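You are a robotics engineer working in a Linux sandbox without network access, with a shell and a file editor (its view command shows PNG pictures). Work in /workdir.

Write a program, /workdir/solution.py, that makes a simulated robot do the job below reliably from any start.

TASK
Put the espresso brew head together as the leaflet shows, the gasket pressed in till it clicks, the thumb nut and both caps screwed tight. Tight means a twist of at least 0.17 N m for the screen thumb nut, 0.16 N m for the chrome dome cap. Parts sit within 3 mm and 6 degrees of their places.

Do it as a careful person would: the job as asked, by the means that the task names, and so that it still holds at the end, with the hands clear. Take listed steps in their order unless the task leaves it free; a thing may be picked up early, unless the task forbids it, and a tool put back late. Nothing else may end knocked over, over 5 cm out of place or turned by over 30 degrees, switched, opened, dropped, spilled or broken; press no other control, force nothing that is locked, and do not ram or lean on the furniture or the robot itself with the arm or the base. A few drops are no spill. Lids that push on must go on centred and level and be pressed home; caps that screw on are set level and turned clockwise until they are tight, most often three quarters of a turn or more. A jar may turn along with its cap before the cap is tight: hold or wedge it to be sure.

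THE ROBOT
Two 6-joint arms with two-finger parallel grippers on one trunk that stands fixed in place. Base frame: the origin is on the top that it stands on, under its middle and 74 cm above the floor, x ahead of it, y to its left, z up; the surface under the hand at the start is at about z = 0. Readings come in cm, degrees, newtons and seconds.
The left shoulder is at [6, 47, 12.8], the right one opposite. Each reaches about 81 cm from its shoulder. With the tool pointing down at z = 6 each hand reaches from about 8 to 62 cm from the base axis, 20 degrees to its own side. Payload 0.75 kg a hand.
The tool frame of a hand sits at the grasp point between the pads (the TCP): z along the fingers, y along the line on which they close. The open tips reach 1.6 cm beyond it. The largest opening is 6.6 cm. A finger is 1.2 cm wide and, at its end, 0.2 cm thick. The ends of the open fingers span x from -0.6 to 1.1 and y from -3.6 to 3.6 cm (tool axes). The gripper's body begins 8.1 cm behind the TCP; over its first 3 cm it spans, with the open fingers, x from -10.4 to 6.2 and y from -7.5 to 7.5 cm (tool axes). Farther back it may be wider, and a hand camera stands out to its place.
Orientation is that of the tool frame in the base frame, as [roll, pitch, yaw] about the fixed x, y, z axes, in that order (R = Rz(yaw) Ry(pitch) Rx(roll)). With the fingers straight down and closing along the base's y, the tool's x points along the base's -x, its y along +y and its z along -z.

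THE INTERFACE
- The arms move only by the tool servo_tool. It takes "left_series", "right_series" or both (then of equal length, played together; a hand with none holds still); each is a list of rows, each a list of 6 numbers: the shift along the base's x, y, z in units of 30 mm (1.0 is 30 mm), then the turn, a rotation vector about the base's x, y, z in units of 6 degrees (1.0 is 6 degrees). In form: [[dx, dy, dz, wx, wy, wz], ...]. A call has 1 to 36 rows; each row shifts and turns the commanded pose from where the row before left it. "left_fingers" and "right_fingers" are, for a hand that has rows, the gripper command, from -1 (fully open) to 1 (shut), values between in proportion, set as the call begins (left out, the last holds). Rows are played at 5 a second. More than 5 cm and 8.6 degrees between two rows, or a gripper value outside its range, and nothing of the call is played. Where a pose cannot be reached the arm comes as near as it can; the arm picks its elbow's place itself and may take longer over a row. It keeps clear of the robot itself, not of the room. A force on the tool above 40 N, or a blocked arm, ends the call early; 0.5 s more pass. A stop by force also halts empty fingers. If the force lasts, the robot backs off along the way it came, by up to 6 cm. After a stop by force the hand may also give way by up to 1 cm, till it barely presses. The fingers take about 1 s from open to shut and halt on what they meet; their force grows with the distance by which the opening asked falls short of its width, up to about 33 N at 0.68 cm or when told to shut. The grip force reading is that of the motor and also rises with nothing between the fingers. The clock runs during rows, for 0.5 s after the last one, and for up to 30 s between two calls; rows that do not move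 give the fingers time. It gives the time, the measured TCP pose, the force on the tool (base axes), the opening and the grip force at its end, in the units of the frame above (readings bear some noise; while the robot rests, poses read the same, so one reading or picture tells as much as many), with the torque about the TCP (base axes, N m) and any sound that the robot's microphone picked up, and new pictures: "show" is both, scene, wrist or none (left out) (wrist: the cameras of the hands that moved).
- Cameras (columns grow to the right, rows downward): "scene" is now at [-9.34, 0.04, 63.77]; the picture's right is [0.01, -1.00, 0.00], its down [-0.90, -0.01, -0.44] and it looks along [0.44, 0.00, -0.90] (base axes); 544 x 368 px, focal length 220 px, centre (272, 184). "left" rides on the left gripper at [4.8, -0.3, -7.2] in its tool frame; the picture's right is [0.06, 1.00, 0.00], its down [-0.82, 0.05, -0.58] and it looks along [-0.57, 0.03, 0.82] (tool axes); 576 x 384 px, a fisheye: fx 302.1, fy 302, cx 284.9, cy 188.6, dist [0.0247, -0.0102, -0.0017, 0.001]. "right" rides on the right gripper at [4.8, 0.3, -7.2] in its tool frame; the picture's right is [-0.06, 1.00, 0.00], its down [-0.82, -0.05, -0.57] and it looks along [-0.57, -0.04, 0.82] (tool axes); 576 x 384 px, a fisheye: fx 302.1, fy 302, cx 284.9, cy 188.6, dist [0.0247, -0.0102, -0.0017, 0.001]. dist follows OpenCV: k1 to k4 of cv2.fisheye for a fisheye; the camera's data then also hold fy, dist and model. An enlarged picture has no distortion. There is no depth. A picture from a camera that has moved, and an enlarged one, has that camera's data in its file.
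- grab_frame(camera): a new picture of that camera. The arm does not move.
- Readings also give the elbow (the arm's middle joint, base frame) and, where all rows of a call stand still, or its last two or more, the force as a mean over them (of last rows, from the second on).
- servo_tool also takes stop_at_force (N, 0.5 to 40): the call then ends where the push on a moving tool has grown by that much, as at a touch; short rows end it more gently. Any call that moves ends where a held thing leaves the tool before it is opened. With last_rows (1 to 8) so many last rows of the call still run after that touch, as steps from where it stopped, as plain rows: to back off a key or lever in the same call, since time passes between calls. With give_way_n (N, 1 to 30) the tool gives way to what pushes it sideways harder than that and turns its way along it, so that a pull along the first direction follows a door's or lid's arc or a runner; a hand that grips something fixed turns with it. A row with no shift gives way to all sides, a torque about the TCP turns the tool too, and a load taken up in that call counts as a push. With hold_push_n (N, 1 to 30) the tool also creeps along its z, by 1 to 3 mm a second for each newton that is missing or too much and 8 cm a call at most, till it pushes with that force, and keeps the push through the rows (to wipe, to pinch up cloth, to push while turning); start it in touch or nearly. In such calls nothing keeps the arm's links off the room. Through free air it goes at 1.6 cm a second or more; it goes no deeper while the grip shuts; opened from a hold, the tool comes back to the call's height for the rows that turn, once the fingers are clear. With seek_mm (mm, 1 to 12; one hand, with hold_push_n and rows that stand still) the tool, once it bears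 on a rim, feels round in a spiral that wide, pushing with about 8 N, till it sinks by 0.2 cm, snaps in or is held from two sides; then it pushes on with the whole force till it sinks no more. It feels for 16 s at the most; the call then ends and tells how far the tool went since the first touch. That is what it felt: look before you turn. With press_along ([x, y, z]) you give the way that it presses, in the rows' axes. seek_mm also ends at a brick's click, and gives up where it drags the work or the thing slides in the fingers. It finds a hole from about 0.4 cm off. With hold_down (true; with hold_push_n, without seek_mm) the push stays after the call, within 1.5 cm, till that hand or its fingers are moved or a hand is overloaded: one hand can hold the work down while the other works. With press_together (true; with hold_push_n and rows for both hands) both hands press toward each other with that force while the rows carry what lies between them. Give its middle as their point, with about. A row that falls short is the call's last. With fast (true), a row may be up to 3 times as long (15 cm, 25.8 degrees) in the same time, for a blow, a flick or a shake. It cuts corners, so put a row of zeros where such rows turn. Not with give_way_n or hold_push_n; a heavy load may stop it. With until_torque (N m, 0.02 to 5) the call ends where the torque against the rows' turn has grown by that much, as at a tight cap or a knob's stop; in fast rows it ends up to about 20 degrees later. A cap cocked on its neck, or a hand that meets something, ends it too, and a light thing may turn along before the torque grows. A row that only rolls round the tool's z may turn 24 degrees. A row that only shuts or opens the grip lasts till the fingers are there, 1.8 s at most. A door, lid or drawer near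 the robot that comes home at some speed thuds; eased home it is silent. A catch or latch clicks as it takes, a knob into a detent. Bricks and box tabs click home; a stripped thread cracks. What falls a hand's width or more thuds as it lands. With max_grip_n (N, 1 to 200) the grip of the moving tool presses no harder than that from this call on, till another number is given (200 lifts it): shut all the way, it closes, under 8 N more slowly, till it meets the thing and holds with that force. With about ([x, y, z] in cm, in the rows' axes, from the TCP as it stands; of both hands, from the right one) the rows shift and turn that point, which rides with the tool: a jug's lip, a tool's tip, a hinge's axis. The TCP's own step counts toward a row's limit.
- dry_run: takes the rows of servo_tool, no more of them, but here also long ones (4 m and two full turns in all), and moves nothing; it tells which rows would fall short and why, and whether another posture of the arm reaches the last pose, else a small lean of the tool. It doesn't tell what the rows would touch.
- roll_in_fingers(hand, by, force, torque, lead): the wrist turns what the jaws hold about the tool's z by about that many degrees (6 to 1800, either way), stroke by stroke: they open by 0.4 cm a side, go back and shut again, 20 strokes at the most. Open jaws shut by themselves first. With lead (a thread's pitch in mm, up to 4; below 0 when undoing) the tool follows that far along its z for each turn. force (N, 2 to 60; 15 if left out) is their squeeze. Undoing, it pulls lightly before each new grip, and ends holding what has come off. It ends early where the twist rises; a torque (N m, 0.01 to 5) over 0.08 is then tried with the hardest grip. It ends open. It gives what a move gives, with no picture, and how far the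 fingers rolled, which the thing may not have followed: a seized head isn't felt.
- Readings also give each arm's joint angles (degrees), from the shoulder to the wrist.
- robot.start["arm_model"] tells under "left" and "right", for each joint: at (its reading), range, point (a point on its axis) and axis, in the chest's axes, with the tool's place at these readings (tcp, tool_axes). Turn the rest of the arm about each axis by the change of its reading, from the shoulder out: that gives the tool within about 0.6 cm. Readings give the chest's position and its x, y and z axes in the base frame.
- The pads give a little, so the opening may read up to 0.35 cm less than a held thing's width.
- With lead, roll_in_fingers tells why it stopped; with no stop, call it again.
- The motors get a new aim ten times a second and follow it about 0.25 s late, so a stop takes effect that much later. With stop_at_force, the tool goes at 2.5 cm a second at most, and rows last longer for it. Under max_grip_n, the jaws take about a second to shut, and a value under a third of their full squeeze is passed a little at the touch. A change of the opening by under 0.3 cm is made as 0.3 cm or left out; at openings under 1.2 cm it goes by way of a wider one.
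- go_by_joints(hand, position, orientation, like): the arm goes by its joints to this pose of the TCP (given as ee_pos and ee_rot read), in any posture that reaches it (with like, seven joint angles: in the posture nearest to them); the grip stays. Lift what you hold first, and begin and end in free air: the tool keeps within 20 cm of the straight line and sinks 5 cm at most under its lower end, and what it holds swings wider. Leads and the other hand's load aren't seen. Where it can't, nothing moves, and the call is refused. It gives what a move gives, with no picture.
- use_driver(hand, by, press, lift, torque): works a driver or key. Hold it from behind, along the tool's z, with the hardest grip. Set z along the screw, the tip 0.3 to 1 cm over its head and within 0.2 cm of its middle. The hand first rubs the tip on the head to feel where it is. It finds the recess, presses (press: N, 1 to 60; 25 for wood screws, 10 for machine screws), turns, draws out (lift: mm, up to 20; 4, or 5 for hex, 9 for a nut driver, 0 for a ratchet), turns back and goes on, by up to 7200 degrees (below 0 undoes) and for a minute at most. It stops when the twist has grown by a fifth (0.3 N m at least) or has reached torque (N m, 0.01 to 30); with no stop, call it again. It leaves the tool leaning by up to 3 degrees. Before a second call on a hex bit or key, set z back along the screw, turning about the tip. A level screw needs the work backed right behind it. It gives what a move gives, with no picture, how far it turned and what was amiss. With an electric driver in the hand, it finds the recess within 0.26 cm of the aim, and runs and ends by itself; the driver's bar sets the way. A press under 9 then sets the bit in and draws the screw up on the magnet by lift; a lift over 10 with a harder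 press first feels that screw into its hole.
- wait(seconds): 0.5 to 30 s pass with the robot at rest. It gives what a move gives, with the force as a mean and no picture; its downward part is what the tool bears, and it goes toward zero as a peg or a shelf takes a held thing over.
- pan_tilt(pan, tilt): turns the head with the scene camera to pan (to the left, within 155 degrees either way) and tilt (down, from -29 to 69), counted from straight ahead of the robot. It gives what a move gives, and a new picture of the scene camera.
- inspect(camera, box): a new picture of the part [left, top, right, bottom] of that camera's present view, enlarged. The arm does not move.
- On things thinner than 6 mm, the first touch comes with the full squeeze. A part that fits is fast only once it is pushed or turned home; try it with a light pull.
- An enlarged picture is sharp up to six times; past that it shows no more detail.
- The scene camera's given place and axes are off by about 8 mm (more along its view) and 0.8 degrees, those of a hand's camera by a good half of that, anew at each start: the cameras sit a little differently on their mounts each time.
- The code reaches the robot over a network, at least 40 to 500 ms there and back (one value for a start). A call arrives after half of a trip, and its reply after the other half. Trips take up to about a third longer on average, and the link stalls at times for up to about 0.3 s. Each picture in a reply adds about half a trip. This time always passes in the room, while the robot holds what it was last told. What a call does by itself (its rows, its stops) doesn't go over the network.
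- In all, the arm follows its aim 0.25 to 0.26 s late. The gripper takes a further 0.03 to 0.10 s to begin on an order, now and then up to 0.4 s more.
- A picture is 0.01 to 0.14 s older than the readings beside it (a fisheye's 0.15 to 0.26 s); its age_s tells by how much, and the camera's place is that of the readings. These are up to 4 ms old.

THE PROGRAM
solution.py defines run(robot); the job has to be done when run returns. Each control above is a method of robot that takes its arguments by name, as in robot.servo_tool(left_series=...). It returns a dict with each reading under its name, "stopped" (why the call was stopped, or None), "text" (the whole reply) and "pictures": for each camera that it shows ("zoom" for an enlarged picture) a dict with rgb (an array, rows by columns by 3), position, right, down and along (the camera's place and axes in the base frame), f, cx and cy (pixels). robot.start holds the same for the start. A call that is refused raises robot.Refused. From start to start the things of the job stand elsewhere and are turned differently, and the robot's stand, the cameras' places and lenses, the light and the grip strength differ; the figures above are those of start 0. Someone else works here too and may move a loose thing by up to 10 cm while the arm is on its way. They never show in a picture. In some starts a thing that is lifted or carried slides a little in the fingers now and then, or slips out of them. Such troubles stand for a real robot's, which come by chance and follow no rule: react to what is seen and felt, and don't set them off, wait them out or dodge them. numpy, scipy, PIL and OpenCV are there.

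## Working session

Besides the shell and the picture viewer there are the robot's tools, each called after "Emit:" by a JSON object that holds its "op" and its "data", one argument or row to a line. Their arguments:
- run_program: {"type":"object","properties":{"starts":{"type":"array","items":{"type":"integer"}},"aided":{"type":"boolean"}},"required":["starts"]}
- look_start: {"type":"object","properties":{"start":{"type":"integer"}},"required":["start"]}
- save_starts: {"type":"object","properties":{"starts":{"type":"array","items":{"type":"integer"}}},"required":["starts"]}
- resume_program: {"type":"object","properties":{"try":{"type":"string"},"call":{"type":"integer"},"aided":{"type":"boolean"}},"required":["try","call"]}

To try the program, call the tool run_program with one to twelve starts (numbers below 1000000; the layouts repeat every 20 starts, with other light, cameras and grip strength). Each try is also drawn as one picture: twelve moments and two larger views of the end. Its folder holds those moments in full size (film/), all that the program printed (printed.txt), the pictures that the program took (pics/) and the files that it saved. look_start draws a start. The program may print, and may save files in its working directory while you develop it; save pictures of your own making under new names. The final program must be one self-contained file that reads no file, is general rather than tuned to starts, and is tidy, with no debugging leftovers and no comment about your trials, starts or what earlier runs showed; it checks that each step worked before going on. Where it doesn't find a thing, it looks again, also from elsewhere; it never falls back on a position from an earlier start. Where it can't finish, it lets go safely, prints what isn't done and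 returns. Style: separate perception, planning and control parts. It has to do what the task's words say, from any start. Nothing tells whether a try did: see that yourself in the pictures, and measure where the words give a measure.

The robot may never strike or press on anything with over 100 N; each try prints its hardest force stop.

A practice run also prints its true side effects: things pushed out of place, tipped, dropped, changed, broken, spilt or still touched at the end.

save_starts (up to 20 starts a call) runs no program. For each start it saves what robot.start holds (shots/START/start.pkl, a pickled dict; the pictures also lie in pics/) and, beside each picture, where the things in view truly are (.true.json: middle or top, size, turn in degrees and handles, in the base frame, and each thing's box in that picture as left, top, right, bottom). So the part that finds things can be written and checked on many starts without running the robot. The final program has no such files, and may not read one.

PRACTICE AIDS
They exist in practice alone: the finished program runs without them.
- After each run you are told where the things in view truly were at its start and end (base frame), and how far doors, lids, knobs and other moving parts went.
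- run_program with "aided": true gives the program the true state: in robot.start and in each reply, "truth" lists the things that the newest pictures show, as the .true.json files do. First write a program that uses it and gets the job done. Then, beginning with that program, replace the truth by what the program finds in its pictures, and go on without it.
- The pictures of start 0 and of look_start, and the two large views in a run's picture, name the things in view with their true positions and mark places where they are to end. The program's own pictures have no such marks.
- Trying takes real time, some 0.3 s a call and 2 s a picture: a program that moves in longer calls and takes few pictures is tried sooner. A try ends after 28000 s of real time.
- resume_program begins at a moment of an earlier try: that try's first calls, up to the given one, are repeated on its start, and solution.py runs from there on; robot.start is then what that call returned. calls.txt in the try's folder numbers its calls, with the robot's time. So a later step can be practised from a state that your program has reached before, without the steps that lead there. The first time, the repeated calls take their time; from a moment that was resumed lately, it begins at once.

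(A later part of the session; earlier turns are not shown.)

```bash
cd /workdir; cat src/c_edges.py
```

```text
# ======================================================================================
# Perception: laying models over pictures
# ======================================================================================


class View:
    """An enlarged, undistorted picture. Its methods take points in the camera's own axes."""

    def __init__(self, picture):
        self.image = cv2.GaussianBlur(picture["rgb"].astype(np.float32), (0, 0), 0.7)
        self.focal = picture["f"]
        self.centre = np.array([picture["cx"], picture["cy"]]) - 0.5
        self.free = np.ones(self.image.shape[:2], np.uint8)     # 0 where the hand is in the way
        self.free[[0, -1]] = self.free[:, [0, -1]] = 0

    def pixels(self, points):
        return points[..., :2] / np.maximum(points[..., 2:], 0.05) * self.focal + self.centre

    def rays(self, pixels):
        slopes = (np.asarray(pixels, float) - self.centre) / self.focal
        return np.concatenate([slopes, np.ones_like(slopes[..., :1])], axis=-1)

    def sample(self, pixels, layer=None):
        layer = self.image if layer is None else layer
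        grid = pixels.astype(np.float32).reshape(len(pixels), -1, 2)
        values = cv2.remap(layer, grid, None, cv2.INTER_LINEAR, borderMode=cv2.BORDER_REPLICATE)
        return values.reshape(pixels.shape[:-1] + layer.shape[2:])

    def shows(self, pixels):
        return self.sample(pixels, self.free) > 0

    def cover(self, corners, margin=0.0):
        """Marks the picture as blocked behind a convex solid, grown by a margin."""
        corners = (corners[:, None] + box_corners(*[(-margin, margin)] * 3)).reshape(-1, 3)
        hull = cv2.convexHull(np.clip(self.pixels(corners), -3e4, 3e4).astype(np.int32))
        cv2.fillConvexPoly(self.free, hull, 0)


# An outline is an N x 3 x 3 array: for each sample its point, the edge's direction there and
# the direction out of the material.

def straight_edge(start, end, outward, count):
    points = np.linspace(start, end, count)
    directions = unit(np.subtract(end, start)), np.asarray(outward, float)
    return np.stack([points, *(np.broadcast_to(d, points.shape) for d in directions)], axis=1)


def round_edge(radius, height):
    angles = np.linspace(0, 2 * np.pi, int(24 + 20 * radius), endpoint=False)
    outward = np.c_[np.cos(angles), np.sin(angles), 0 * angles]
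    return np.stack([radius * outward + UP * height, np.cross(UP, outward), outward], axis=1)


def shifted(outline, shift):
    return outline + np.outer([1, 0, 0], shift)


def behind_drums(points, eye, drums, margin=-0.03):
    """Which points an eye cannot see for the upright cylinders of a shape."""
    hidden = np.zeros(len(points), bool)
    ray = eye - points
    climb = np.where(np.abs(ray[:, 2]) < 1e-6, 1e-6, ray[:, 2])
    nearest = -(points[:, :2] * ray[:, :2]).sum(1) / np.maximum((ray[:, :2] ** 2).sum(1), 1e-9)
    for radius, bottom, top in drums:
        ends = (np.array([[bottom - margin], [top + margin]]) - points[:, 2]) / climb
        along = np.clip(nearest, *np.maximum(np.sort(ends, axis=0), 0))
        passes = norm(points[:, :2] + along[:, None] * ray[:, :2], axis=1) < radius + margin
        hidden |= passes & (ends.max(0) > 0)
    return hidden


def coil_outline(shape, eye):
    """A coil's silhouette, inside and out; the edges between its turns are too alike to be used."""
    radius, bottom, top = shape.drums[0]
    rings = np.concatenate([round_edge(radius - shape.wire, z)
                            for z in np.linspace(bottom + shape.wire, top - shape.wire, 9)])
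    core, along = rings[:, 0], rings[:, 1]
    across = unit(np.cross(along, eye - core))
    outline = np.concatenate([np.stack([core + shape.wire * side, along, side], axis=1)
                              for side in (across, -across)])
    beside = outline[:, 0] + 0.04 * outline[:, 2]
    passes = norm(np.cross(core - beside[:, None], unit(beside - eye)[:, None]), axis=-1).min(1)
    return outline[passes > shape.wire + 0.02]


def round_outline(shape, eye):
    """The rims and flanks of a round thing that an eye sees."""
    if shape.wire:
        return coil_outline(shape, eye)
    edges = [round_edge(*rim) for rim in shape.rims + shape.foot]
    for radius, bottom, top in shape.drums:
        if norm(eye[:2]) > 1.3 * radius:
            spread = np.degrees(np.arccos(radius / norm(eye[:2])))
            count = 2 + int(8 * (top - bottom) * norm(unit(eye)[:2]))
            for side in (towards(heading(eye) - spread), towards(heading(eye) + spread)):
                edges.append(straight_edge(radius * side + UP * (bottom + 0.1),
                                           radius * side + UP * (top - 0.1), side, count))
    outline = np.concatenate(edges) if edges else np.zeros((0, 3, 3))
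    return outline[~behind_drums(outline[:, 0], eye, shape.drums)]


def board_outline(eye):
    """The board's silhouette against the table."""
    edges = []
    for axis, sign in ((0, -1), (0, 1), (1, -1), (1, 1)):
        outward, along = np.eye(3)[axis] * sign, np.eye(3)[1 - axis] * (BOARD[1 - axis] - 0.5)
        middle = outward * BOARD[axis] + UP * (0.08 if eye @ outward > BOARD[axis] else BOARD[2])
        edges.append(straight_edge(middle - along, middle + along, outward, 40))
    return np.concatenate(edges)


def unhidden(outline, eye, things):
    """What an eye sees of an outline past round things, given as (place, shape)."""
    for place, shape in things:
        outline = outline[~behind_drums(outline[:, 0] - place, eye - place, shape.drums)]
    return outline


def body_outline(eye, fitted=()):
    """The edges of the bowl, the ports and the parts fitted to them, given as (place, shape)."""
    things = [*BODY, *fitted]
    edges = [shifted(round_outline(replace(shape, foot=()), eye - place), place)
             for place, shape in things if not shape.wire]
    return unhidden(np.concatenate(edges), eye, things)


# A finger tapers toward its tip. Each of its faces: place at the tip, slope per cm back.
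OPEN, TIP_Z = 6.6, 1.6
FINGER_FAR, FINGER_NEAR = (-0.21, -0.342), (0.78, 0.209)
FINGER_INNER, FINGER_OUTER = (0.0, 0.091), (0.197, 0.415)


def finger_point(x_face, y_face, back, half_gap):
    y = abs(half_gap) + y_face[0] + y_face[1] * back
    return np.array([x_face[0] + x_face[1] * back, np.copysign(y, half_gap), TIP_Z - back])


def finger_corners(half_gap, length=5.5):
    return np.array([finger_point(x_face, y_face, back, half_gap) for back in (0, length)
                     for x_face in (FINGER_FAR, FINGER_NEAR)
                     for y_face in (FINGER_INNER, FINGER_OUTER)])


def finger_outline(gap):
    """The silhouette of the open fingers' ends in their hand's camera, in tool axes."""
    edges = []
    for half in (-gap / 2, gap / 2):
        for faces, outward in (((FINGER_FAR, FINGER_INNER), (-1, -half / gap, 0)),
                               ((FINGER_NEAR, FINGER_OUTER), (1, half / gap, 0))):
            edges.append(straight_edge(finger_point(*faces, 0.2, half),
                                       finger_point(*faces, 2.2, half), outward, 20))
        ends = [finger_point(face, FINGER_INNER, 0, half) for face in (FINGER_FAR, FINGER_NEAR)]
        edges.append(straight_edge(*np.linspace(*ends, 11)[[1, -2]], UP, 12))
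    return np.concatenate(edges)


def woodiness(rgb):
    return np.clip((rgb[..., 0] - rgb[..., 1]) / (rgb[..., 0] + rgb[..., 1] + 20), -0.08, 0.1) * 300


def blackness(rgb):
    return -np.clip(rgb[..., 1], 25, 70)


def project(view, frame, outline):
    """The pixels of an outline's points and its outward normals in the picture."""
    pixels = view.pixels(carry(frame, outline[:, 0]))
    along, outward = (view.pixels(carry(frame, outline[:, 0] + 0.01 * outline[:, k])) - pixels
                      for k in (1, 2))
    normals = unit(np.c_[along[:, 1], -along[:, 0]])
    return pixels, normals * np.where((normals * outward).sum(1) < 0, -1, 1)[:, None]


def find_edges(view, pixels, normals, reach, trait=None):
    """How far along each normal the picture has an edge, and where one was found at all.

    With a trait, only a step from much of it to little of it counts; else any change of colour.
    """
    pitch = max(0.5, reach / 25)
    steps = np.arange(-np.ceil(reach / pitch) - 3, np.ceil(reach / pitch) + 4) * pitch
    line = pixels[:, None] + steps[:, None] * normals[:, None]
    colours = view.sample(line)
    if trait is None:
        strength = norm(colours[:, 4:] - colours[:, :-4], axis=-1)
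    else:
        strength = trait(colours[:, :-4]) - trait(colours[:, 4:])
    free = view.shows(line)
    strength *= free[:, 4:] & free[:, :-4]
    steps = steps[2:-2]
    weighted = strength * np.exp(-0.5 * (steps / reach) ** 2)
    summits = (strength[:, 1:-1] >= strength[:, 2:]) & (strength[:, 1:-1] >= strength[:, :-2])
    best = (weighted[:, 1:-1] * summits).argmax(1) + 1
    before, peak, after = (strength[np.arange(len(best)), best + k] for k in (-1, 0, 1))
    found = (peak > 12) & (peak >= before) & (peak >= after) & (before > 0) & (after > 0)
    nudge = 0.5 * (before - after) / np.minimum(before - 2 * peak + after, -1e-6)
    return steps[best] + pitch * np.clip(nudge, -0.5, 0.5), found


@dataclass
class Fit:
    frame: np.ndarray           # the model's pose in the camera's axes
    information: np.ndarray     # of a step (shift, turn) of the model in its own axes
    matches: list               # per outline: the share of its visible points that met an edge
    counts: list                # per outline: how many of its points are in view


def fit_outlines(view, guess, outlines, reaches, spread, start=None):
    """Moves a model till its outlines lie on the picture's edges.

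    outlines(eye, reach) lists (outline, trait); spread says how far the guess may be off in
    each of the model's six directions; reaches are the widths of the search, in pixels.
    """
    frame = guess if start is None else start
    prior = np.diag(1.0 / np.square(spread))
    for reach in reaches:
        points, normals, targets, sights = [], [], [], []
        for outline, trait in outlines(inv(frame)[:3, 3], reach):
            outline = outline[carry(frame, outline[:, 0])[:, 2] > 2.0]
            if len(outline) == 0:
                sights.append((0, 0))
                continue
            pixels, normal = project(view, frame, outline)
            offsets, found = find_edges(view, pixels, normal, reach, trait)
            found &= view.shows(pixels) | (reach > 10)
            sights.append((found.sum(), view.shows(pixels).sum()))
            points.append(outline[found, 0])
            normals.append(normal[found])
            targets.append((pixels + offsets[:, None] * normal)[found])
        points, normals, targets = (np.concatenate(a + [np.zeros((0, n))])
                                    for a, n in ((points, 3), (normals, 2), (targets, 2)))
        noise = max(reach / 4, 0.6)
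        for _ in range(4):
            seen = carry(frame, points)
            misses = ((view.pixels(seen) - targets) * normals).sum(1)
            slope = np.c_[normals, -(normals * seen[:, :2]).sum(1) / seen[:, 2]]
            slope = (slope * view.focal / seen[:, 2:]) @ frame[:3, :3]
            jacobian = np.c_[slope, np.radians(np.cross(points, slope))]
            weights = 0.2 / (noise ** 2 + misses ** 2)      # neighbours' errors go together
            information = (jacobian.T * weights) @ jacobian
            off = step_between(np.eye(4), inv(guess) @ frame)
            step = -np.linalg.solve(information + prior, jacobian.T @ (weights * misses) + prior @ off)
            frame = frame @ stepped(np.eye(4), step)
    close = np.split(np.abs(misses) < max(1.2, reach / 2), np.cumsum([n for n, _ in sights])[:-1])
    return Fit(frame, information, [c.sum() / max(n, 1) for c, (_, n) in zip(close, sights)],
               [n for _, n in sights])


class Grain:
    """The way that the edges run in a window of a picture, and how marked they are."""

    def __init__(self, view, low, high, blur):
        self.view, self.corner = view, np.floor(low - 4 * blur)
        extent = np.minimum(high - low + 8 * blur, 1200).astype(int)
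        window = self.corner + np.stack(np.meshgrid(*map(np.arange, extent)), -1)
        smooth = cv2.GaussianBlur(view.sample(window), (0, 0), blur)
        across, down = (cv2.Sobel(smooth, cv2.CV_32F, 1 - k, k) * blur / 8 for k in (0, 1))
        self.layer = np.dstack([(across ** 2 - down ** 2).sum(-1), 2 * (across * down).sum(-1)])
        self.layer *= (view.shows(window) / (norm(self.layer, axis=-1) + 25))[..., None]
        self.strength = norm(self.layer, axis=-1)

    def _sample(self, layer, pixels, shifts):
        return self.view.sample(np.float32(pixels - self.corner) + np.float32(shifts[:, None]), layer)

    def along(self, frame, outline, shifts):
        """For each shift in the picture, how well its edges run along an outline (-1 to 1)."""
        pixels, normals = project(self.view, frame, outline)
        doubled = np.c_[normals[:, 0] ** 2 - normals[:, 1] ** 2, 2 * normals[:, 0] * normals[:, 1]]
        found = self._sample(self.layer, pixels, shifts).reshape(len(shifts), -1)
        return found @ np.float32(doubled.ravel()) / len(pixels)

    def at(self, pixels, shifts):
        """For each shift in the picture, the mean strength of the edges at these pixels."""
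        return self._sample(self.strength, pixels, shifts).mean(1)


def square_grid(steps):
    return np.stack(np.meshgrid(steps, steps), -1).reshape(-1, 2)


def slide_into_place(view, frame, outline, reach):
    """Slides a model across the line of sight, by up to reach cm, to where edges run along it.

    Gives its new pose and the mean strength of the edges there (0 to 1).
    """
    size = view.focal / frame[2, 3]
    blur, reach = max(1.0, 0.03 * size), reach * size
    pixels = view.pixels(carry(frame, outline[:, 0]))
    shifts = square_grid(np.arange(-reach, reach, max(blur, reach / 30)))
    scores = Grain(view, pixels.min(0) - reach, pixels.max(0) + reach, blur).along(frame, outline, shifts)
    return pose((*shifts[scores.argmax()] / size, 0)) @ frame, scores.max()


def silhouette(view, frame, drums):
    """The convex outline in the picture of a round thing's cylinders."""
    points = np.concatenate([round_edge(radius, z)[::3, 0] for radius, *ends in drums for z in ends])
    return cv2.convexHull(view.pixels(carry(frame, points)).astype(np.float32))
```

```bash
cd /workdir; cat src/d_find.py src/d_gastray.py
```

```text
# ======================================================================================
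# Perception: finding the fingers, the body and the parts
# ======================================================================================


def find_tips(view, mount, gap):
    """The point between the open fingers' tips in the camera's axes, or None."""
    outline = finger_outline(gap)
    fit = fit_outlines(view, inv(mount), lambda eye, reach: [(outline, blackness if reach > 3 else None)],
                       (45, 25, 12, 6, 3, 2), [0.5] * 6)
    return carry(fit.frame, UP * TIP_Z) if fit.matches[0] > 0.8 else None


def seen_from_above(view, camera, height, xs, ys, layer):
    """A layer of the picture mapped on a level plane, and where the picture shows that plane."""
    points = carry(inv(camera), np.stack(np.broadcast_arrays(xs[None], ys[:, None], height), -1))
    pixels = view.pixels(points)
    return view.sample(pixels, layer), view.shows(pixels) & (points[..., 2] > 1)


def spot_board(view, camera):
    """The best match of a wooden rectangle on the teal table: its score and its pose."""
    cell = 0.75
    xs, ys = np.arange(-15, 75, cell), np.arange(-55, 55, cell)
    red, green, blue = np.moveaxis(np.log(view.image + 10), -1, 0)
    wood = (red - green > 0.12) & (green - blue > 0.2) & (green > np.log(55))
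    teal = red - green < -0.08
    layers, shown = seen_from_above(view, camera, BOARD[2], xs, ys,
                                    np.dstack([wood, teal]).astype(np.float32))
    wood, teal = np.moveaxis(layers * shown[..., None], -1, 0)
    grid = np.stack(np.meshgrid(*[np.arange(-24, 25) * cell] * 2), -1)
    best = (0.0, np.eye(4))
    for yaw in range(0, 180, 10):
        outside = (np.abs(grid @ turn(UP * yaw)[:2, :2]) - BOARD[:2]).max(-1)
        board, border = ((band / band.sum()).astype(np.float32) for band in
                         ((-4 < outside) & (outside < -0.5), (1 < outside) & (outside < 4)))
        score = (np.clip(cv2.filter2D(wood - teal, -1, board), 0, 1)
                 * np.clip(cv2.filter2D(teal - wood, -1, border), 0, 1))
        row, column = np.unravel_index(score.argmax(), score.shape)
        if score.max() > best[0]:
            best = (score.max(), pose((xs[column], ys[row], 0), turn(UP * yaw)))
    return best


def fit_body(view, guess, spread, reaches, fitted=(), start=None):
    """Fits the board's edges and, in the narrower searches, the brew head's."""
    def outlines(eye, reach):
        found = [(board_outline(eye), woodiness if reach > 3 else None)]
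        return found + [(body_outline(eye, fitted), None)] if reach <= 6 else found

    return fit_outlines(view, guess, outlines, reaches, spread, start)


def refind_body(view, guess, fitted=(), spread=(2, 2, 2, 3, 3, 3)):
    """Fits the body from a guess that is a few cm off at most. Gives None if it does not fit."""
    board = fit_body(view, guess, spread, (30, 15, 8)).frame
    slid, _ = slide_into_place(view, board, body_outline(inv(board)[:3, 3], fitted), 1.5)
    fit = max((fit_body(view, guess, spread, (6, 6, 4, 3, 2, 1.5, 1.5), fitted, start)
               for start in (guess, board, slid)), key=lambda each: sum(each.matches))
    (board, head), counts = fit.matches, fit.counts
    good = head > 0.72 or (head > 0.5 and board > 0.8) or (head > 0.6 and (board > 0.55 or counts[0] < 30))
    return fit if good and counts[1] > 100 else None


def find_body(view, camera, fitted=()):
    """Finds and fits the body anywhere in a picture, or gives None."""
    score, rough = spot_board(view, camera)
    if score < 0.15:
        return None
    board = fit_body(view, inv(camera) @ rough, [4, 4, 4, 6, 6, 10], (60, 40, 25, 15)).frame
    return refind_body(view, board, fitted) or refind_body(view, board @ pivot(UP, UP * 180), fitted)


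def fit_part(view, guess, shape, reach, spread, others=()):
    """Fits a round part that is up to reach cm from the guess, across the line of sight.

    others are the round things that may hide some of it, placed from its foot.
    """
    def outlines(eye, _):
        return [(unhidden(round_outline(shape, eye), eye, others), None)]

    start, _ = slide_into_place(view, guess, outlines(inv(guess)[:3, 3], 0)[0][0], reach)
    size = view.focal / guess[2, 3]
    reaches = [max(1.5, size * cm) for cm in (0.12, 0.08, 0.05, 0.035, 0.035)]
    return fit_outlines(view, guess, outlines, reaches, spread, start)


def fit_load(view, mount, kind, held, fresh):
    """Fits a part in the fingers, from its last known pose in the tool's axes.

    Fresh from the table, its height is known. Later it may have slid along the fingers.
    """
    shape = kind.shape
    if fresh:
        held = pose((0, kind.axis[1] - carry(held, UP * shape.height)[1], 0)) @ held
    if shape.wire:
        spread = [0.2, 0.01, 0.01, 0.3, 0.5, 0.01] if fresh else [0.04, 0.01, 0.4, 0.3, 0.5, 0.01]
    else:
        spread = [0.2, 0.1, 0.1, 2, 2, 0.01] if fresh else [0.15, 0.1, 0.3, 2, 4, 0.01]
    fit = fit_part(view, inv(mount) @ held, shape, 0.4, spread)
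    if not fresh and fit.matches[0] < 0.6:
        slid = [fit_part(view, inv(mount) @ held @ pose(UP * z), shape, 0.5, spread) for z in (-0.8, -0.4, 0.4)]
        best = max(slid, key=lambda each: each.matches[0])
        fit = best if best.matches[0] > fit.matches[0] + 0.15 else fit
    return fit


def tints(view):
    """Each pixel's colour (red and blue against green) less the table's there; and bare table."""
    logs = np.log(cv2.GaussianBlur(view.image, (0, 0), 0.8) + 12)
    tint = logs[..., [0, 2]] - logs[..., [1]]
    teal = (tint[..., 0] < -0.1) & (np.abs(tint[..., 1] + 0.07) < 0.2) & (view.image[..., 1] > 35)

    def spread(layer):
        small = cv2.resize(layer.astype(np.float32), (48, 48), interpolation=cv2.INTER_AREA)
        return cv2.resize(cv2.GaussianBlur(small, (0, 0), 2.5), teal.shape[::-1])

    usual = np.median(tint[teal], axis=0) if teal.any() else np.array([-0.25, -0.07])
    table = (spread(tint * teal[..., None]) + 1e-3 * usual) / (spread(teal) + 1e-3)[..., None]
    return tint - table, (norm(tint - table, axis=-1) < 0.11) & (table[..., 0] < -0.1)


def colour_of(tint):
    """Names the colour of a set of pixels."""
    red, blue = np.median(tint[norm(tint, axis=1) >= np.median(norm(tint, axis=1))], axis=0)
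    if blue > 0.2 and red < 0.15:
        return "blue"
    if red > 0.85 and blue > -0.2:
        return "red"
    return "brass" if blue < -0.13 else "steel"


def overlap(a, b):
    return cv2.intersectConvexConvex(a, b)[0]


@dataclass
class Spot:
    """Something that may be a part of this kind, standing at this place on the table."""
    kind: Kind
    place: np.ndarray
    score: float
    sharpness: float    # pixels per cm


def spot_parts(view, camera, tint, bare):
    """What stands apart on the table: for each blob, its likeness to each kind of its colour."""
    mask = cv2.morphologyEx((~bare).astype(np.uint8), cv2.MORPH_OPEN, np.ones((3, 3)))
    blobs = cv2.findContours(mask * view.free, cv2.RETR_CCOMP, cv2.CHAIN_APPROX_NONE)
    spots = []
    for contour, links in zip(blobs[0], blobs[1][0] if blobs[0] else ()):
        hull = cv2.convexHull(contour).astype(np.float32)
        area = cv2.contourArea(hull)
        if links[3] >= 0 or area < 25:
            continue
        ray = camera[:3, :3] @ unit(view.rays(contour[:, 0].mean(0)))
        if ray[2] > -0.5:
            continue
        inside = cv2.fillConvexPoly(np.zeros_like(mask), hull.astype(np.int32), 1) & mask
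        colour = colour_of(tint[inside > 0])
        for kind in (kind for kind in KINDS if kind.colour == colour):
            radius, _, top = kind.shape.drums[-1]
            frame = inv(camera) @ pose(flat(camera[:3, 3] + ray * (0.8 * top - camera[2, 3]) / ray[2]))
            if not 0.25 < area / (np.pi * (radius * view.focal / frame[2, 3]) ** 2) < 9:
                continue
            if view.shows(silhouette(view, frame, [(radius, top)])[:, 0]).mean() > 0.8:
                spots.append(liken(view, camera, frame, kind, hull))
    return spots


def liken(view, camera, frame, kind, blob):
    """Lays a kind's outline on a blob: its top must be filled, and nothing stand out beyond it."""
    frame, edges = slide_into_place(view, frame, round_outline(kind.shape, inv(frame)[:3, 3]), 0.8)
    radius, _, top = kind.shape.drums[-1]
    face, whole = silhouette(view, frame, [(radius, top)]), silhouette(view, frame, kind.shape.drums)
    score = overlap(face, blob) / cv2.contourArea(face) * overlap(whole, blob) / cv2.contourArea(blob)
    centre = carry(camera @ frame, UP * top)
    ray = centre - camera[:3, 3]
    return Spot(kind, flat(centre + ray * (top - centre[2]) / ray[2]),
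                score * max(edges, 0), view.focal / frame[2, 3])


class Table:
    """What the looks so far have shown of the table: where it is bare, and where parts stand."""

    XS, YS = np.arange(-25.0, 85.0), np.arange(-75.0, 76.0)

    def __init__(self):
        self.bare = np.zeros((len(self.YS), len(self.XS)), bool)
        self.spots = []

    def add_look(self, view, camera, body):
        tint, bare = tints(view)
        layer = bare.astype(np.float32)
        seen, shown = seen_from_above(view, camera, 0.0, self.XS, self.YS, layer)
        self.bare |= shown & (seen > 0.9)
        self.spots = [spot for spot in self.spots if not self._gone(spot, view, camera, layer)]
        self.spots += [spot for spot in spot_parts(view, camera, tint, bare)
                       if (np.abs(carry(inv(body), spot.place)) > BOARD).any()]

    @staticmethod
    def _gone(spot, view, camera, bare):
        around = np.concatenate([round_edge(r, spot.kind.shape.height)[:, 0] for r in (0.4, 1.0, 2.4)])
        points = carry(inv(camera), spot.place + around)
        pixels = view.pixels(points)
        sharp = view.focal / max(points[:, 2].max(), 1.0) > 0.7 * spot.sharpness
        return sharp and view.shows(pixels).all() and view.sample(pixels, bare).mean() > 0.99

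    def forget(self, place, kinds=KINDS):
        self.spots = [spot for spot in self.spots
                      if spot.kind not in kinds or norm(flat(spot.place - place)) > 2.5]

    def clusters(self):
        """The spots, grouped by place, each group with its sharpest first."""
        groups = []
        for spot in sorted(self.spots, key=lambda spot: -spot.sharpness * spot.score):
            near = [group for group in groups if norm(group[0].place - spot.place) < 2.5]
            if near:
                near[0].append(spot)
            else:
                groups.append([spot])
        return groups

    def assign(self, kinds):
        """The likeliest place for each of these parts, or None where there is none."""
        groups = self.clusters()
        support = np.zeros((len(kinds), len(groups) + len(kinds)))
        for row, kind in enumerate(kinds):
            for column, group in enumerate(groups):
                support[row, column] = sum(spot.score ** 3 * spot.sharpness
                                           for spot in group if spot.kind == kind)
        _, columns = linear_sum_assignment(np.sqrt(support), maximize=True)
        return [next(spot.place for spot in groups[column] if spot.kind == kind)
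                if support[row, column] > 0.3 else None
                for row, (kind, column) in enumerate(zip(kinds, columns))]


# ======================================================================================
# Perception: parts that have gone astray and may lie any way up
# ======================================================================================


def directions(count):
    """So many directions, spread evenly over the sphere."""
    heights = (2 * np.arange(count) + 1) / count - 1
    return np.array([np.sqrt(1 - z * z) * towards(137.5 * k) + z * UP for k, z in enumerate(heights)])


def about_middle(shape, middle, axis):
    """The pose of a round thing that has its middle at a point and its axis along a direction."""
    return pose(middle - axis * shape.height / 2, turn(turn_onto(UP, axis + 1e-4)))


def middle_of(shape, frame):
    return carry(frame, UP * shape.height / 2)


def turned_over(shape, frame):
    return frame @ pivot(UP * shape.height / 2, [0, 180, 0])


def halo(view, frame, shape):
    """Evenly spaced pixels a little way outside a round thing's silhouette."""
    hull = silhouette(view, frame, [(r + 0.3, low - 0.4, top + 0.4) for r, low, top in shape.drums])[:, 0]
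    hull = np.r_[hull, hull[:1]]
    way = np.r_[0, np.cumsum(norm(np.diff(hull, axis=0), axis=1))]
    return np.array([np.interp(np.linspace(0, way[-1], 40), way, each) for each in hull.T]).T


def rough_poses(looks, shape, middle, reach):
    """For many axes, where near a point a part fits all looks best, as (score, pose).

    Edges have to run along its outline and to be few just outside it.
    """
    step = 0.13
    offsets = box_corners(*[np.arange(-reach, reach, step)] * 2, np.arange(-1.0, 1.1, 0.25))
    steps = np.arange(-reach - 1, reach + 1, step)
    searches = []
    for view, camera in looks:
        seen = carry(inv(camera), middle)
        size, pixel = view.focal / seen[2], view.pixels(seen)
        extent = size * (reach + 1.5 + shape.radius + shape.height / 2)
        moved = (view.pixels(carry(inv(camera), middle + offsets)) - pixel) / size
        cells = np.clip(np.round((moved - steps[0]) / step), 0, len(steps) - 1).astype(int)
        searches.append((Grain(view, pixel - extent, pixel + extent, 0.07 * size), camera,
                         size * square_grid(steps), cells @ [1, len(steps)]))
    resting = [UP, -UP] + [towards(yaw) for yaw in range(0, 360, 10)]
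    found = []
    for axis in [*resting, *directions(110)]:
        frame, total = about_middle(shape, middle, axis), 0.0
        for grain, camera, shifts, cells in searches:
            seen = inv(camera) @ frame
            outline = round_outline(replace(shape, wire=0.0), inv(seen)[:3, 3])
            scores = (grain.along(seen, outline[::len(outline) // 90 + 1], shifts)
                      - 0.5 * grain.at(halo(grain.view, seen, shape), shifts))
            total = total + cv2.dilate(scores.reshape(len(steps), -1), np.ones((2, 2))).ravel()[cells]
        found.append((total.max() / len(looks), pose(offsets[total.argmax()]) @ frame))
    return found


def fit_in_all(looks, shape, frame):
    """Fits a part in several looks, from a rough pose. Gives the mean match and the pose."""
    spread = np.array([0.3, 0.3, 0.3, 6, 6, 0.01])
    floor = np.diag(np.square([0.08, 0.08, 0.08, 0.5, 0.5, 0.5]))
    for _ in range(2):
        fits = [fit_part(view, inv(camera) @ frame, shape, 0.3, spread) for view, camera in looks]
        weights = [fit.matches[0] ** 2 * inv(inv(fit.information + 1e-3 * np.eye(6)) + floor) for fit in fits]
        steps = [step_between(np.eye(4), inv(frame) @ camera @ fit.frame)
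                 for fit, (_, camera) in zip(fits, looks)]
        step = np.linalg.solve(sum(weights) + np.diag(0.2 / spread ** 2),
                               sum(weight @ each for weight, each in zip(weights, steps)))
        frame = frame @ stepped(np.eye(4), step)
    return np.mean([fit.matches[0] for fit in fits]), frame
```

```bash
cd /workdir; cat src/e_arm.py src/f_plan.py
```

```text
# ======================================================================================
# The arm model: reach, and the difference between the readings and where the hand truly is
# ======================================================================================

SHOULDERS = {"left": np.array([6.0, 47.0, 12.8]), "right": np.array([6.0, -47.0, 12.8])}
UPPER_ARM, FOREARM, HAND = 30.58, 30.0, 20.0


def skeleton(side, tool):
    """A point on each of the six joint axes, and the axes, for a pose of the tool."""
    shoulder, wrist = SHOULDERS[side], tool[:3, 3] - HAND * tool[:3, 2]
    span = norm(wrist - shoulder)
    across = unit(np.cross(UP, wrist - shoulder))
    cosine = (UPPER_ARM ** 2 + span ** 2 - FOREARM ** 2) / (2 * UPPER_ARM * span)
    rise = np.degrees(np.arccos(np.clip(cosine, -1, 1)))
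    elbow = shoulder + UPPER_ARM * turn(-rise * across) @ unit(wrist - shoulder)
    forearm = unit(wrist - elbow)
    axes = [UP, across, across, forearm, unit(np.cross(forearm, tool[:3, 2])), tool[:3, 2]]
    return np.array([shoulder, shoulder, elbow, wrist, wrist, wrist]), np.array(axes)


class ArmModel:
    """Offsets of the six joints, their sag under the arm's weight, and the camera's mount."""

    SPREAD = np.r_[[4.0] * 6, [0.8] * 4, [0.5] * 3]     # offsets, sags, the mount's turn

    def __init__(self, side, mount):
        self.side = side
        self.given_mount = mount
        self.tips_seen = inv(mount)[:3] @ [0, 0, TIP_Z, 1]
        self.errors = np.zeros(len(self.SPREAD))

    def mount(self, errors=None):
        """The camera in the tool's axes: turned as calibrated, placed as it sees the tips."""
        errors = self.errors if errors is None else errors
        rotation = turn(errors[10:]) @ self.given_mount[:3, :3]
        return pose(UP * TIP_Z - rotation @ self.tips_seen, rotation)

    def true_pose(self, reading, errors=None):
        errors = self.errors if errors is None else errors
        points, axes = skeleton(self.side, reading)
        masses = np.array([points[3], points[3], reading[:3, 3], reading[:3, 3]])
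        levers = (np.cross(masses - points[1:5], -UP) * axes[1:5]).sum(1) / [50, 30, 20, 20]
        angles = errors[:6] + np.r_[0, errors[6:10] * levers, 0]
        result = reading
        for point, axis, angle in zip(points[::-1], axes[::-1], angles[::-1]):
            result = pivot(point, axis * angle) @ result
        return result

    def reading_for(self, true):
        reading = true
        for _ in range(6):
            reading = stepped(reading, step_between(self.true_pose(reading), true))
        return reading

    def camera(self, reading, errors=None):
        return self.true_pose(reading, errors) @ self.mount(errors)


@dataclass
class Sighting:
    """The body as one hand's camera saw it."""
    model: ArmModel
    reading: np.ndarray
    fit: Fit


def calibrate(models, sightings, body):
    """Fits the arms' errors to all sightings of the body. Gives the body's pose."""
    count = len(ArmModel.SPREAD)
    floor = np.diag(np.square([0.04, 0.04, 0.04, 0.1, 0.1, 0.1]))
    weights = [np.linalg.cholesky(inv(inv(s.fit.information + 1e-3 * np.eye(6)) + floor)).T
               for s in sightings]

    def unpack(values):
        errors = dict(zip(models, values[3:].reshape(-1, count)))
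        return pose((*values[:2], 0), turn(UP * values[2])), errors

    def misses(values):
        frame, errors = unpack(values)
        result = [errors[model] / ArmModel.SPREAD for model in models]
        for sighting, weight in zip(sightings, weights):
            camera = sighting.model.camera(sighting.reading, errors[sighting.model])
            off = weight @ step_between(np.eye(4), inv(sighting.fit.frame) @ inv(camera) @ frame)
            result.append(off / (1 + off @ off / 30) ** 0.25)
        return np.concatenate(result)

    first = np.r_[body[:2, 3], heading(body[:3, 0]), np.ravel([model.errors for model in models])]
    body, errors = unpack(least_squares(misses, first, max_nfev=12, ftol=1e-3).x)
    for model in models:
        model.errors = errors[model]
    return body


# ======================================================================================
# Planning: what an arm reaches, what is in its way, and how to take and carry a part
# ======================================================================================

FULL_SPAN = 59.3        # shoulder to wrist, a little short of a straight arm
TRAVEL_HEIGHT = 17.0    # of the tool, with a held part well above the brew head


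def stance_of(side, tool):
    """A pose about the shoulder: radius, bearing, height, twist, lean outward and sideways."""
    out = tool[:3, 3] - SHOULDERS[side]
    lean = turn_onto(-UP, tool[:3, 2])
    twist = wrap(heading(turn(-lean) @ tool[:3, 1]) - 90 - heading(out))
    lean = turn(-UP * heading(out)) @ lean
    return np.array([norm(out[:2]), heading(out), tool[2, 3], twist, -lean[1], lean[0]])


def pose_of(side, stance):
    radius, bearing, height, twist, lean_out, lean_aside = stance
    position = flat(SHOULDERS[side]) + radius * towards(bearing) + height * UP
    return pose(position, turn(UP * bearing) @ turn([lean_aside, -lean_out, 0]) @ fingers_down(twist))


def overreach(model, tool):
    """By how much a pose is beyond the arm's stretch or its wrist's range; 0 or less is fine."""
    reading = model.reading_for(tool)
    points, axes = skeleton(model.side, reading)
    pitch = angle_between(axes[3], axes[5])
    return max(norm(points[3] - points[0]) - FULL_SPAN, (pitch - 121) / 3, (18 - pitch) / 3,
               (angle_between(axes[4], reading[:3, 1]) - 160) / 3,
               10 - norm((points[3] - points[0])[:2]))


def strain(model, tool):
    """The cost of working with an arm so straight that it neither feels nor yields lengthwise."""
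    wrist = carry(model.reading_for(tool), -HAND * UP)
    return max(0.0, norm(wrist - SHOULDERS[model.side]) - 56)


def leaned_into_reach(model, tool, slack=0.0):
    """The pose with the least added outward lean that the arm can take."""
    stance = stance_of(model.side, tool)
    for _ in range(25):
        if overreach(model, pose_of(model.side, stance)) <= slack:
            break
        stance[4] += 2
    return pose_of(model.side, stance)


def solid(xs, ys, zs, spacing=3.0):
    """Points all through a box."""
    return box_corners(*(np.linspace(*ends, int(np.ptp(ends) / spacing) + 2) for ends in (xs, ys, zs)))


HAND_POINTS = np.concatenate([solid((-10.4, 0), (-3, 3), (-8.1, -11)),
                              solid((-3, 3), (-7.5, 7.5), (-8.1, -14)),
                              solid((3, 6.4), (-2, 2), (-6.2, -12)),
                              solid((-3, 3), (-3, 3), (-14, -23))])


def finger_points(gap):
    return np.concatenate([finger_corners(half, length)
                           for half in (-gap / 2, gap / 2) for length in (2, 4, 6)])


def outside_box(points, low, high):
    beyond = np.maximum(np.subtract(low, points), points - np.asarray(high))
    return norm(np.maximum(beyond, 0), axis=-1) + np.minimum(beyond.max(-1), 0)


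def outside_post(points, centre, radius, height):
    radial = norm(points[:, :2] - centre[:2], axis=1)
    return outside_box(np.c_[radial, points[:, 2]], (-99, -99), (radius, height))


def distance_map(mask):
    """For each cell of the table, how far it is outside a marked area (negative inside)."""
    mask = mask.astype(np.uint8)
    return cv2.distanceTransform(1 - mask, cv2.DIST_L2, 5) - cv2.distanceTransform(mask, cv2.DIST_L2, 5)


def look_up(layer, x, y):
    column = np.clip(np.round(x - Table.XS[0]), 0, len(Table.XS) - 1).astype(int)
    row = np.clip(np.round(y - Table.YS[0]), 0, len(Table.YS) - 1).astype(int)
    return layer[row, column]


class Room:
    """The things that a hand has to keep clear of, but for a part at apart_from."""

    CELLS = np.stack(np.meshgrid(Table.XS, Table.YS, [0]), -1)[:, :, 0]

    def __init__(self, table, body, apart_from=None):
        self.body = body
        self.parts = [(group[0].place, group[0].kind.shape) for group in table.clusters()]
        covered = ~table.bare
        if apart_from is not None:
            self.parts = [part for part in self.parts if norm(flat(part[0] - apart_from)) > 2.5]
        self.to_clutter = distance_map(covered)
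        # Whatever large hides the far side of the table counts as the leaflet.
        hidden = covered & (self.CELLS[..., 0] > 38)
        if body is not None:
            hidden &= outside_box(carry(inv(body), self.CELLS), -BOARD, BOARD) > 2
        self.to_leaflet = distance_map(cv2.morphologyEx(hidden.astype(np.uint8), cv2.MORPH_OPEN, np.ones((7, 7))))

    def clearance(self, points):
        """The least distance from these points to anything that stands on the table."""
        x, y, z = points.T
        gaps = [np.maximum(look_up(self.to_leaflet, x - 0.25 * z, y) - 1, z - 28),
                outside_post(points, np.zeros(2), 5.5, 9), np.hypot(x + 0.12 * z, y) - 3]
        for shoulder in SHOULDERS.values():
            gaps += [outside_post(points, shoulder, 11, 2), outside_post(points, shoulder, 7.5, 18)]
        if self.body is not None:
            local = carry(inv(self.body), points)
            gaps += [outside_box(local, -BOARD, BOARD), outside_box(local, (-9.1, -3.6, 0), (11.5, 3.6, 9))]
        gaps += [outside_post(points, place, shape.radius, shape.height) for place, shape in self.parts]
        return np.min(gaps)


def between_stances(side, first, last):
    count = int(np.ceil(np.max(np.abs(last - first) / [3, 3.5, 3, 7, 5, 5])))
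    return [pose_of(side, stance) for stance in np.linspace(first, last, count + 1)[1:]]


def sweep(side, start, end):
    """Poses from one to another that keep within the wrist's range."""
    return between_stances(side, stance_of(side, start), stance_of(side, end))


def routes(model, room, start, end):
    """Ways from one pose to another round the shoulder, drawn in more or less; the best first."""
    first, last = stance_of(model.side, start), stance_of(model.side, end)
    points = np.concatenate([HAND_POINTS, finger_points(OPEN), [UP * 5]])
    options = []
    for limit in (99, 46, 38, 30):
        inner = [np.r_[np.clip(stance[0], 20, limit), stance[1:]] for stance in (first, last)]
        corners = [first, *inner, last]
        poses = [tool for a, b in zip(corners, corners[1:]) for tool in between_stances(model.side, a, b)]
        clearance = room.clearance(np.concatenate([carry(tool, points) for tool in [start, *poses]]))
        options.append((min(clearance, 3.0) + 0.01 * limit, poses))
    for _, poses in sorted(options, key=lambda option: -option[0]):
        yield [leaned_into_reach(model, tool) for tool in poses[:-1]] + [end]


def viewpoint(model, eye, target, roll=0.0):
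    """The tool pose that has the camera at eye, with the target just ahead of the fingers."""
    sight = target - eye
    rotation = fingers_down(heading(sight), angle_between(sight, -UP) - 14) @ turn(UP * roll)
    return pose(eye - rotation @ model.mount()[:3, 3], rotation)


def lookouts_round(model, room, place):
    """Poses from which the camera sees the table all round a place."""
    bearing = heading(place - SHOULDERS[model.side])
    tools = [pose(flat(place) - 4 * towards(bearing + twist) + UP * 23, fingers_down(bearing + twist))
             for twist in (0, 100, -100)]
    return [tool for tool in (leaned_into_reach(model, tool) for tool in tools) if is_free(model, room, [tool])]


# Leans of the fingers, tried in turn where an arm has to reach far out or close in.
LEANS = (0, 3, 6, -8, 9, 12, -14, 16, 20, -20, 25, -26, -32)
RELAY_COST = 5.0
TIPS = np.array([0.25, 0.0, TIP_Z])     # the middle between the fingertips, in tool axes


def held_as_planned(kind, lean):
    """The pose in the tool's axes of a part that stood upright when it was gripped at this lean."""
    rotation = fingers_down(0, lean).T
    return pose([*kind.axis, TIP_Z] - rotation @ UP * (kind.shape.height - kind.depth), rotation)


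def holding(held, foot, yaw, up=UP):
    """The tool pose that has a held part stand at foot, with the camera facing yaw."""
    return pose(foot, turn(turn_onto(UP, up)) @ turn(UP * yaw)) @ inv(held)


def opening_for(kind):
    return min(OPEN, kind.width + 1.8)


def is_free(model, room, tools, spare=0.0):
    """Whether the arm reaches all of these poses, with some to spare, and has room for its hand."""
    if any(overreach(model, tool) > -spare for tool in tools):
        return False
    points = np.concatenate([carry(tool, HAND_POINTS) for tool in tools])
    return min(room.clearance(points), points[:, 2].min()) > 0.5


def plan_on_table(model, room, kind, place, held):
    """The facings at which a part can be taken from the table or put there, as (cost, yaw)."""
    bearing = heading(place - SHOULDERS[model.side])
    options = []
    for twist in range(-150, 151, 15):
        tool = holding(held, place, bearing + twist)
        fingers = room.clearance(carry(tool, finger_points(opening_for(kind))))
        if fingers > 0 and is_free(model, room, [tool, raised(tool, kind.depth + 1)]):
            hand = room.clearance(carry(tool, HAND_POINTS))
            beside = place + np.outer([-1, 1], towards(bearing + twist + 90)) * (kind.shape.radius + 2)
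            clutter = look_up(room.to_clutter, *beside[:, :2].T).min()
            cost = 3 * max(0, 1.5 - fingers) + max(0, 3 - hand) + 0.5 * max(0, 1.5 - clutter)
            options.append((cost + abs(twist) / 90, bearing + twist))
    return sorted(options)


def plan_on_body(model, room, step, held, spare=0.0):
    """The facings at which a held part can be brought to its place on the body, as (cost, yaw)."""
    low, high = (carry(room.body, step.foot(z)) for z in (step.seat, step.entry + 0.8))
    bearing = heading(low - SHOULDERS[model.side])
    options = []
    for twist in range(-120, 121, 15):
        tools = [holding(held, foot, bearing + twist) for foot in (low, high)]
        if is_free(model, room, tools, spare):
            hand = room.clearance(carry(tools[0], HAND_POINTS))
            cost = abs(twist) / 90 + max(0, 3 - hand) + 0.5 * strain(model, tools[0])
            options.append((cost, bearing + twist))
    return sorted(options)


def plan_stroke(model, room, kind, foot):
    """The cost, the grip and the facing of the start of a long clockwise stroke."""
    bearing = heading(foot - SHOULDERS[model.side])
    yaws = bearing + np.arange(140, -141, -7)
    best = (np.inf, None, None)
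    for lean in (lean for lean in LEANS if abs(lean) / 6 + 1 < best[0]):
        held = held_as_planned(kind, lean)
        free = [is_free(model, room, [holding(held, foot + UP * 0.6, yaw)], spare=1.0) for yaw in yaws]
        runs = np.split(yaws, np.flatnonzero(np.diff(free)) + 1)[0 if free[0] else 1::2]
        longest = max(runs, key=len, default=())
        if len(longest) > 10:
            cost = abs(lean) / 6 + 50 / len(longest) + strain(model, holding(held, foot, longest[0])) / 2
            best = min(best, (cost, held, longest[0]), key=lambda plan: plan[0])
    return best


def about_axis(held, angle):
    """The motion, in the tool's axes, that turns a held part clockwise about its axis."""
    return pivot(held[:3, 3], -angle * held[:3, 2])


def free_turn(model, room, tool, held):
    """By how much a held part can be turned clockwise in one stroke."""
    angle = 0
    while angle < 273 and is_free(model, room, [tool @ about_axis(held, angle + 7)], spare=0.3):
        angle += 7
    return angle


def plan_press(model, room, point, twist):
    """The pose with the least lean that has the fingertips at a point; or None."""
    for lean in LEANS:
        rotation = fingers_down(heading(point - SHOULDERS[model.side]) + twist, lean)
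        tool = pose(point - rotation @ TIPS, rotation)
        if is_free(model, room, [tool, raised(tool, 1)]):
            return tool
    return None


@dataclass
class Grip:
    """How an arm is to take a part from the table."""
    cost: float
    model: ArmModel
    kind: Kind
    place: np.ndarray
    yaw: float
    lean: float
    fitter: ArmModel = None     # the arm that it has to be put down for, if it cannot be fitted so

    def tool(self, place=None):
        place = self.place if place is None else place
        return holding(held_as_planned(self.kind, self.lean), place, self.yaw)


def plan_grips(model, room, kind, place, leans):
    """The grips of a part on the table, the better ones first. leans gives the cost of each."""
    for lean, extra in leans.items():
        for cost, yaw in plan_on_table(model, room, kind, place, held_as_planned(kind, lean))[:3]:
            yield Grip(cost + extra + abs(lean) / 5, model, kind, place, yaw, lean)


def fitting_leans(model, room, step):
    """The leans at which an arm can do a step, each with its cost."""
    leans = {}
    for lean in (lean for lean in LEANS if abs(lean) <= 20):
        plans = plan_on_body(model, room, step, held_as_planned(step.kind, lean), spare=0.7)
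        if plans:
            leans[lean] = plans[0][0] + abs(lean) / (2 if step.pitch else 5)
    return leans


def plan_step(models, room, step, place):
    """The grips that a step can begin with, the better ones first."""
    leans = {model: fitting_leans(model, room, step) for model in models}
    fitter = min(models, key=lambda model: min(leans[model].values(), default=np.inf))
    if not leans[fitter]:
        return ()
    relay = dict.fromkeys(LEANS, RELAY_COST + min(leans[fitter].values()))
    direct = [plan_grips(model, room, step.kind, place, leans[model]) for model in models]
    relayed = [(replace(grip, fitter=fitter) for grip in plan_grips(model, room, step.kind, place, relay))
               for model in models]
    return best_first(direct + relayed)


def best_first(plans):
    return heapq.merge(*plans, key=lambda plan: plan.cost)


def free_places(room, models, near):
    """Bare places on the table that these arms reach with ease, the handiest first."""
    cells = Room.CELLS[::2, ::2].reshape(-1, 3)
    space = np.minimum(look_up(room.to_clutter, *cells[:, :2].T), outside_box(carry(inv(room.body), cells), -BOARD, BOARD))
    for place, shape in room.parts:
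        space = np.minimum(space, norm(cells - place, axis=1) - shape.radius)
    radii = np.array([norm(flat(cells - SHOULDERS[model.side]), axis=1) for model in models])
    cost = (np.maximum(8 - space, 0) + 0.5 * np.maximum(radii.max(0) - 50, 0)
            + np.maximum(25 - radii.min(0), 0) + np.maximum(16 - norm(cells, axis=1), 0)
            + 0.05 * norm(cells - near, axis=1))
    usable = (space > 3.5) & (radii.max(0) < 58) & (radii.min(0) > 20) & (cells[:, 0] > 4)
    return [cells[k] for k in np.argsort(cost) if usable[k]]
```

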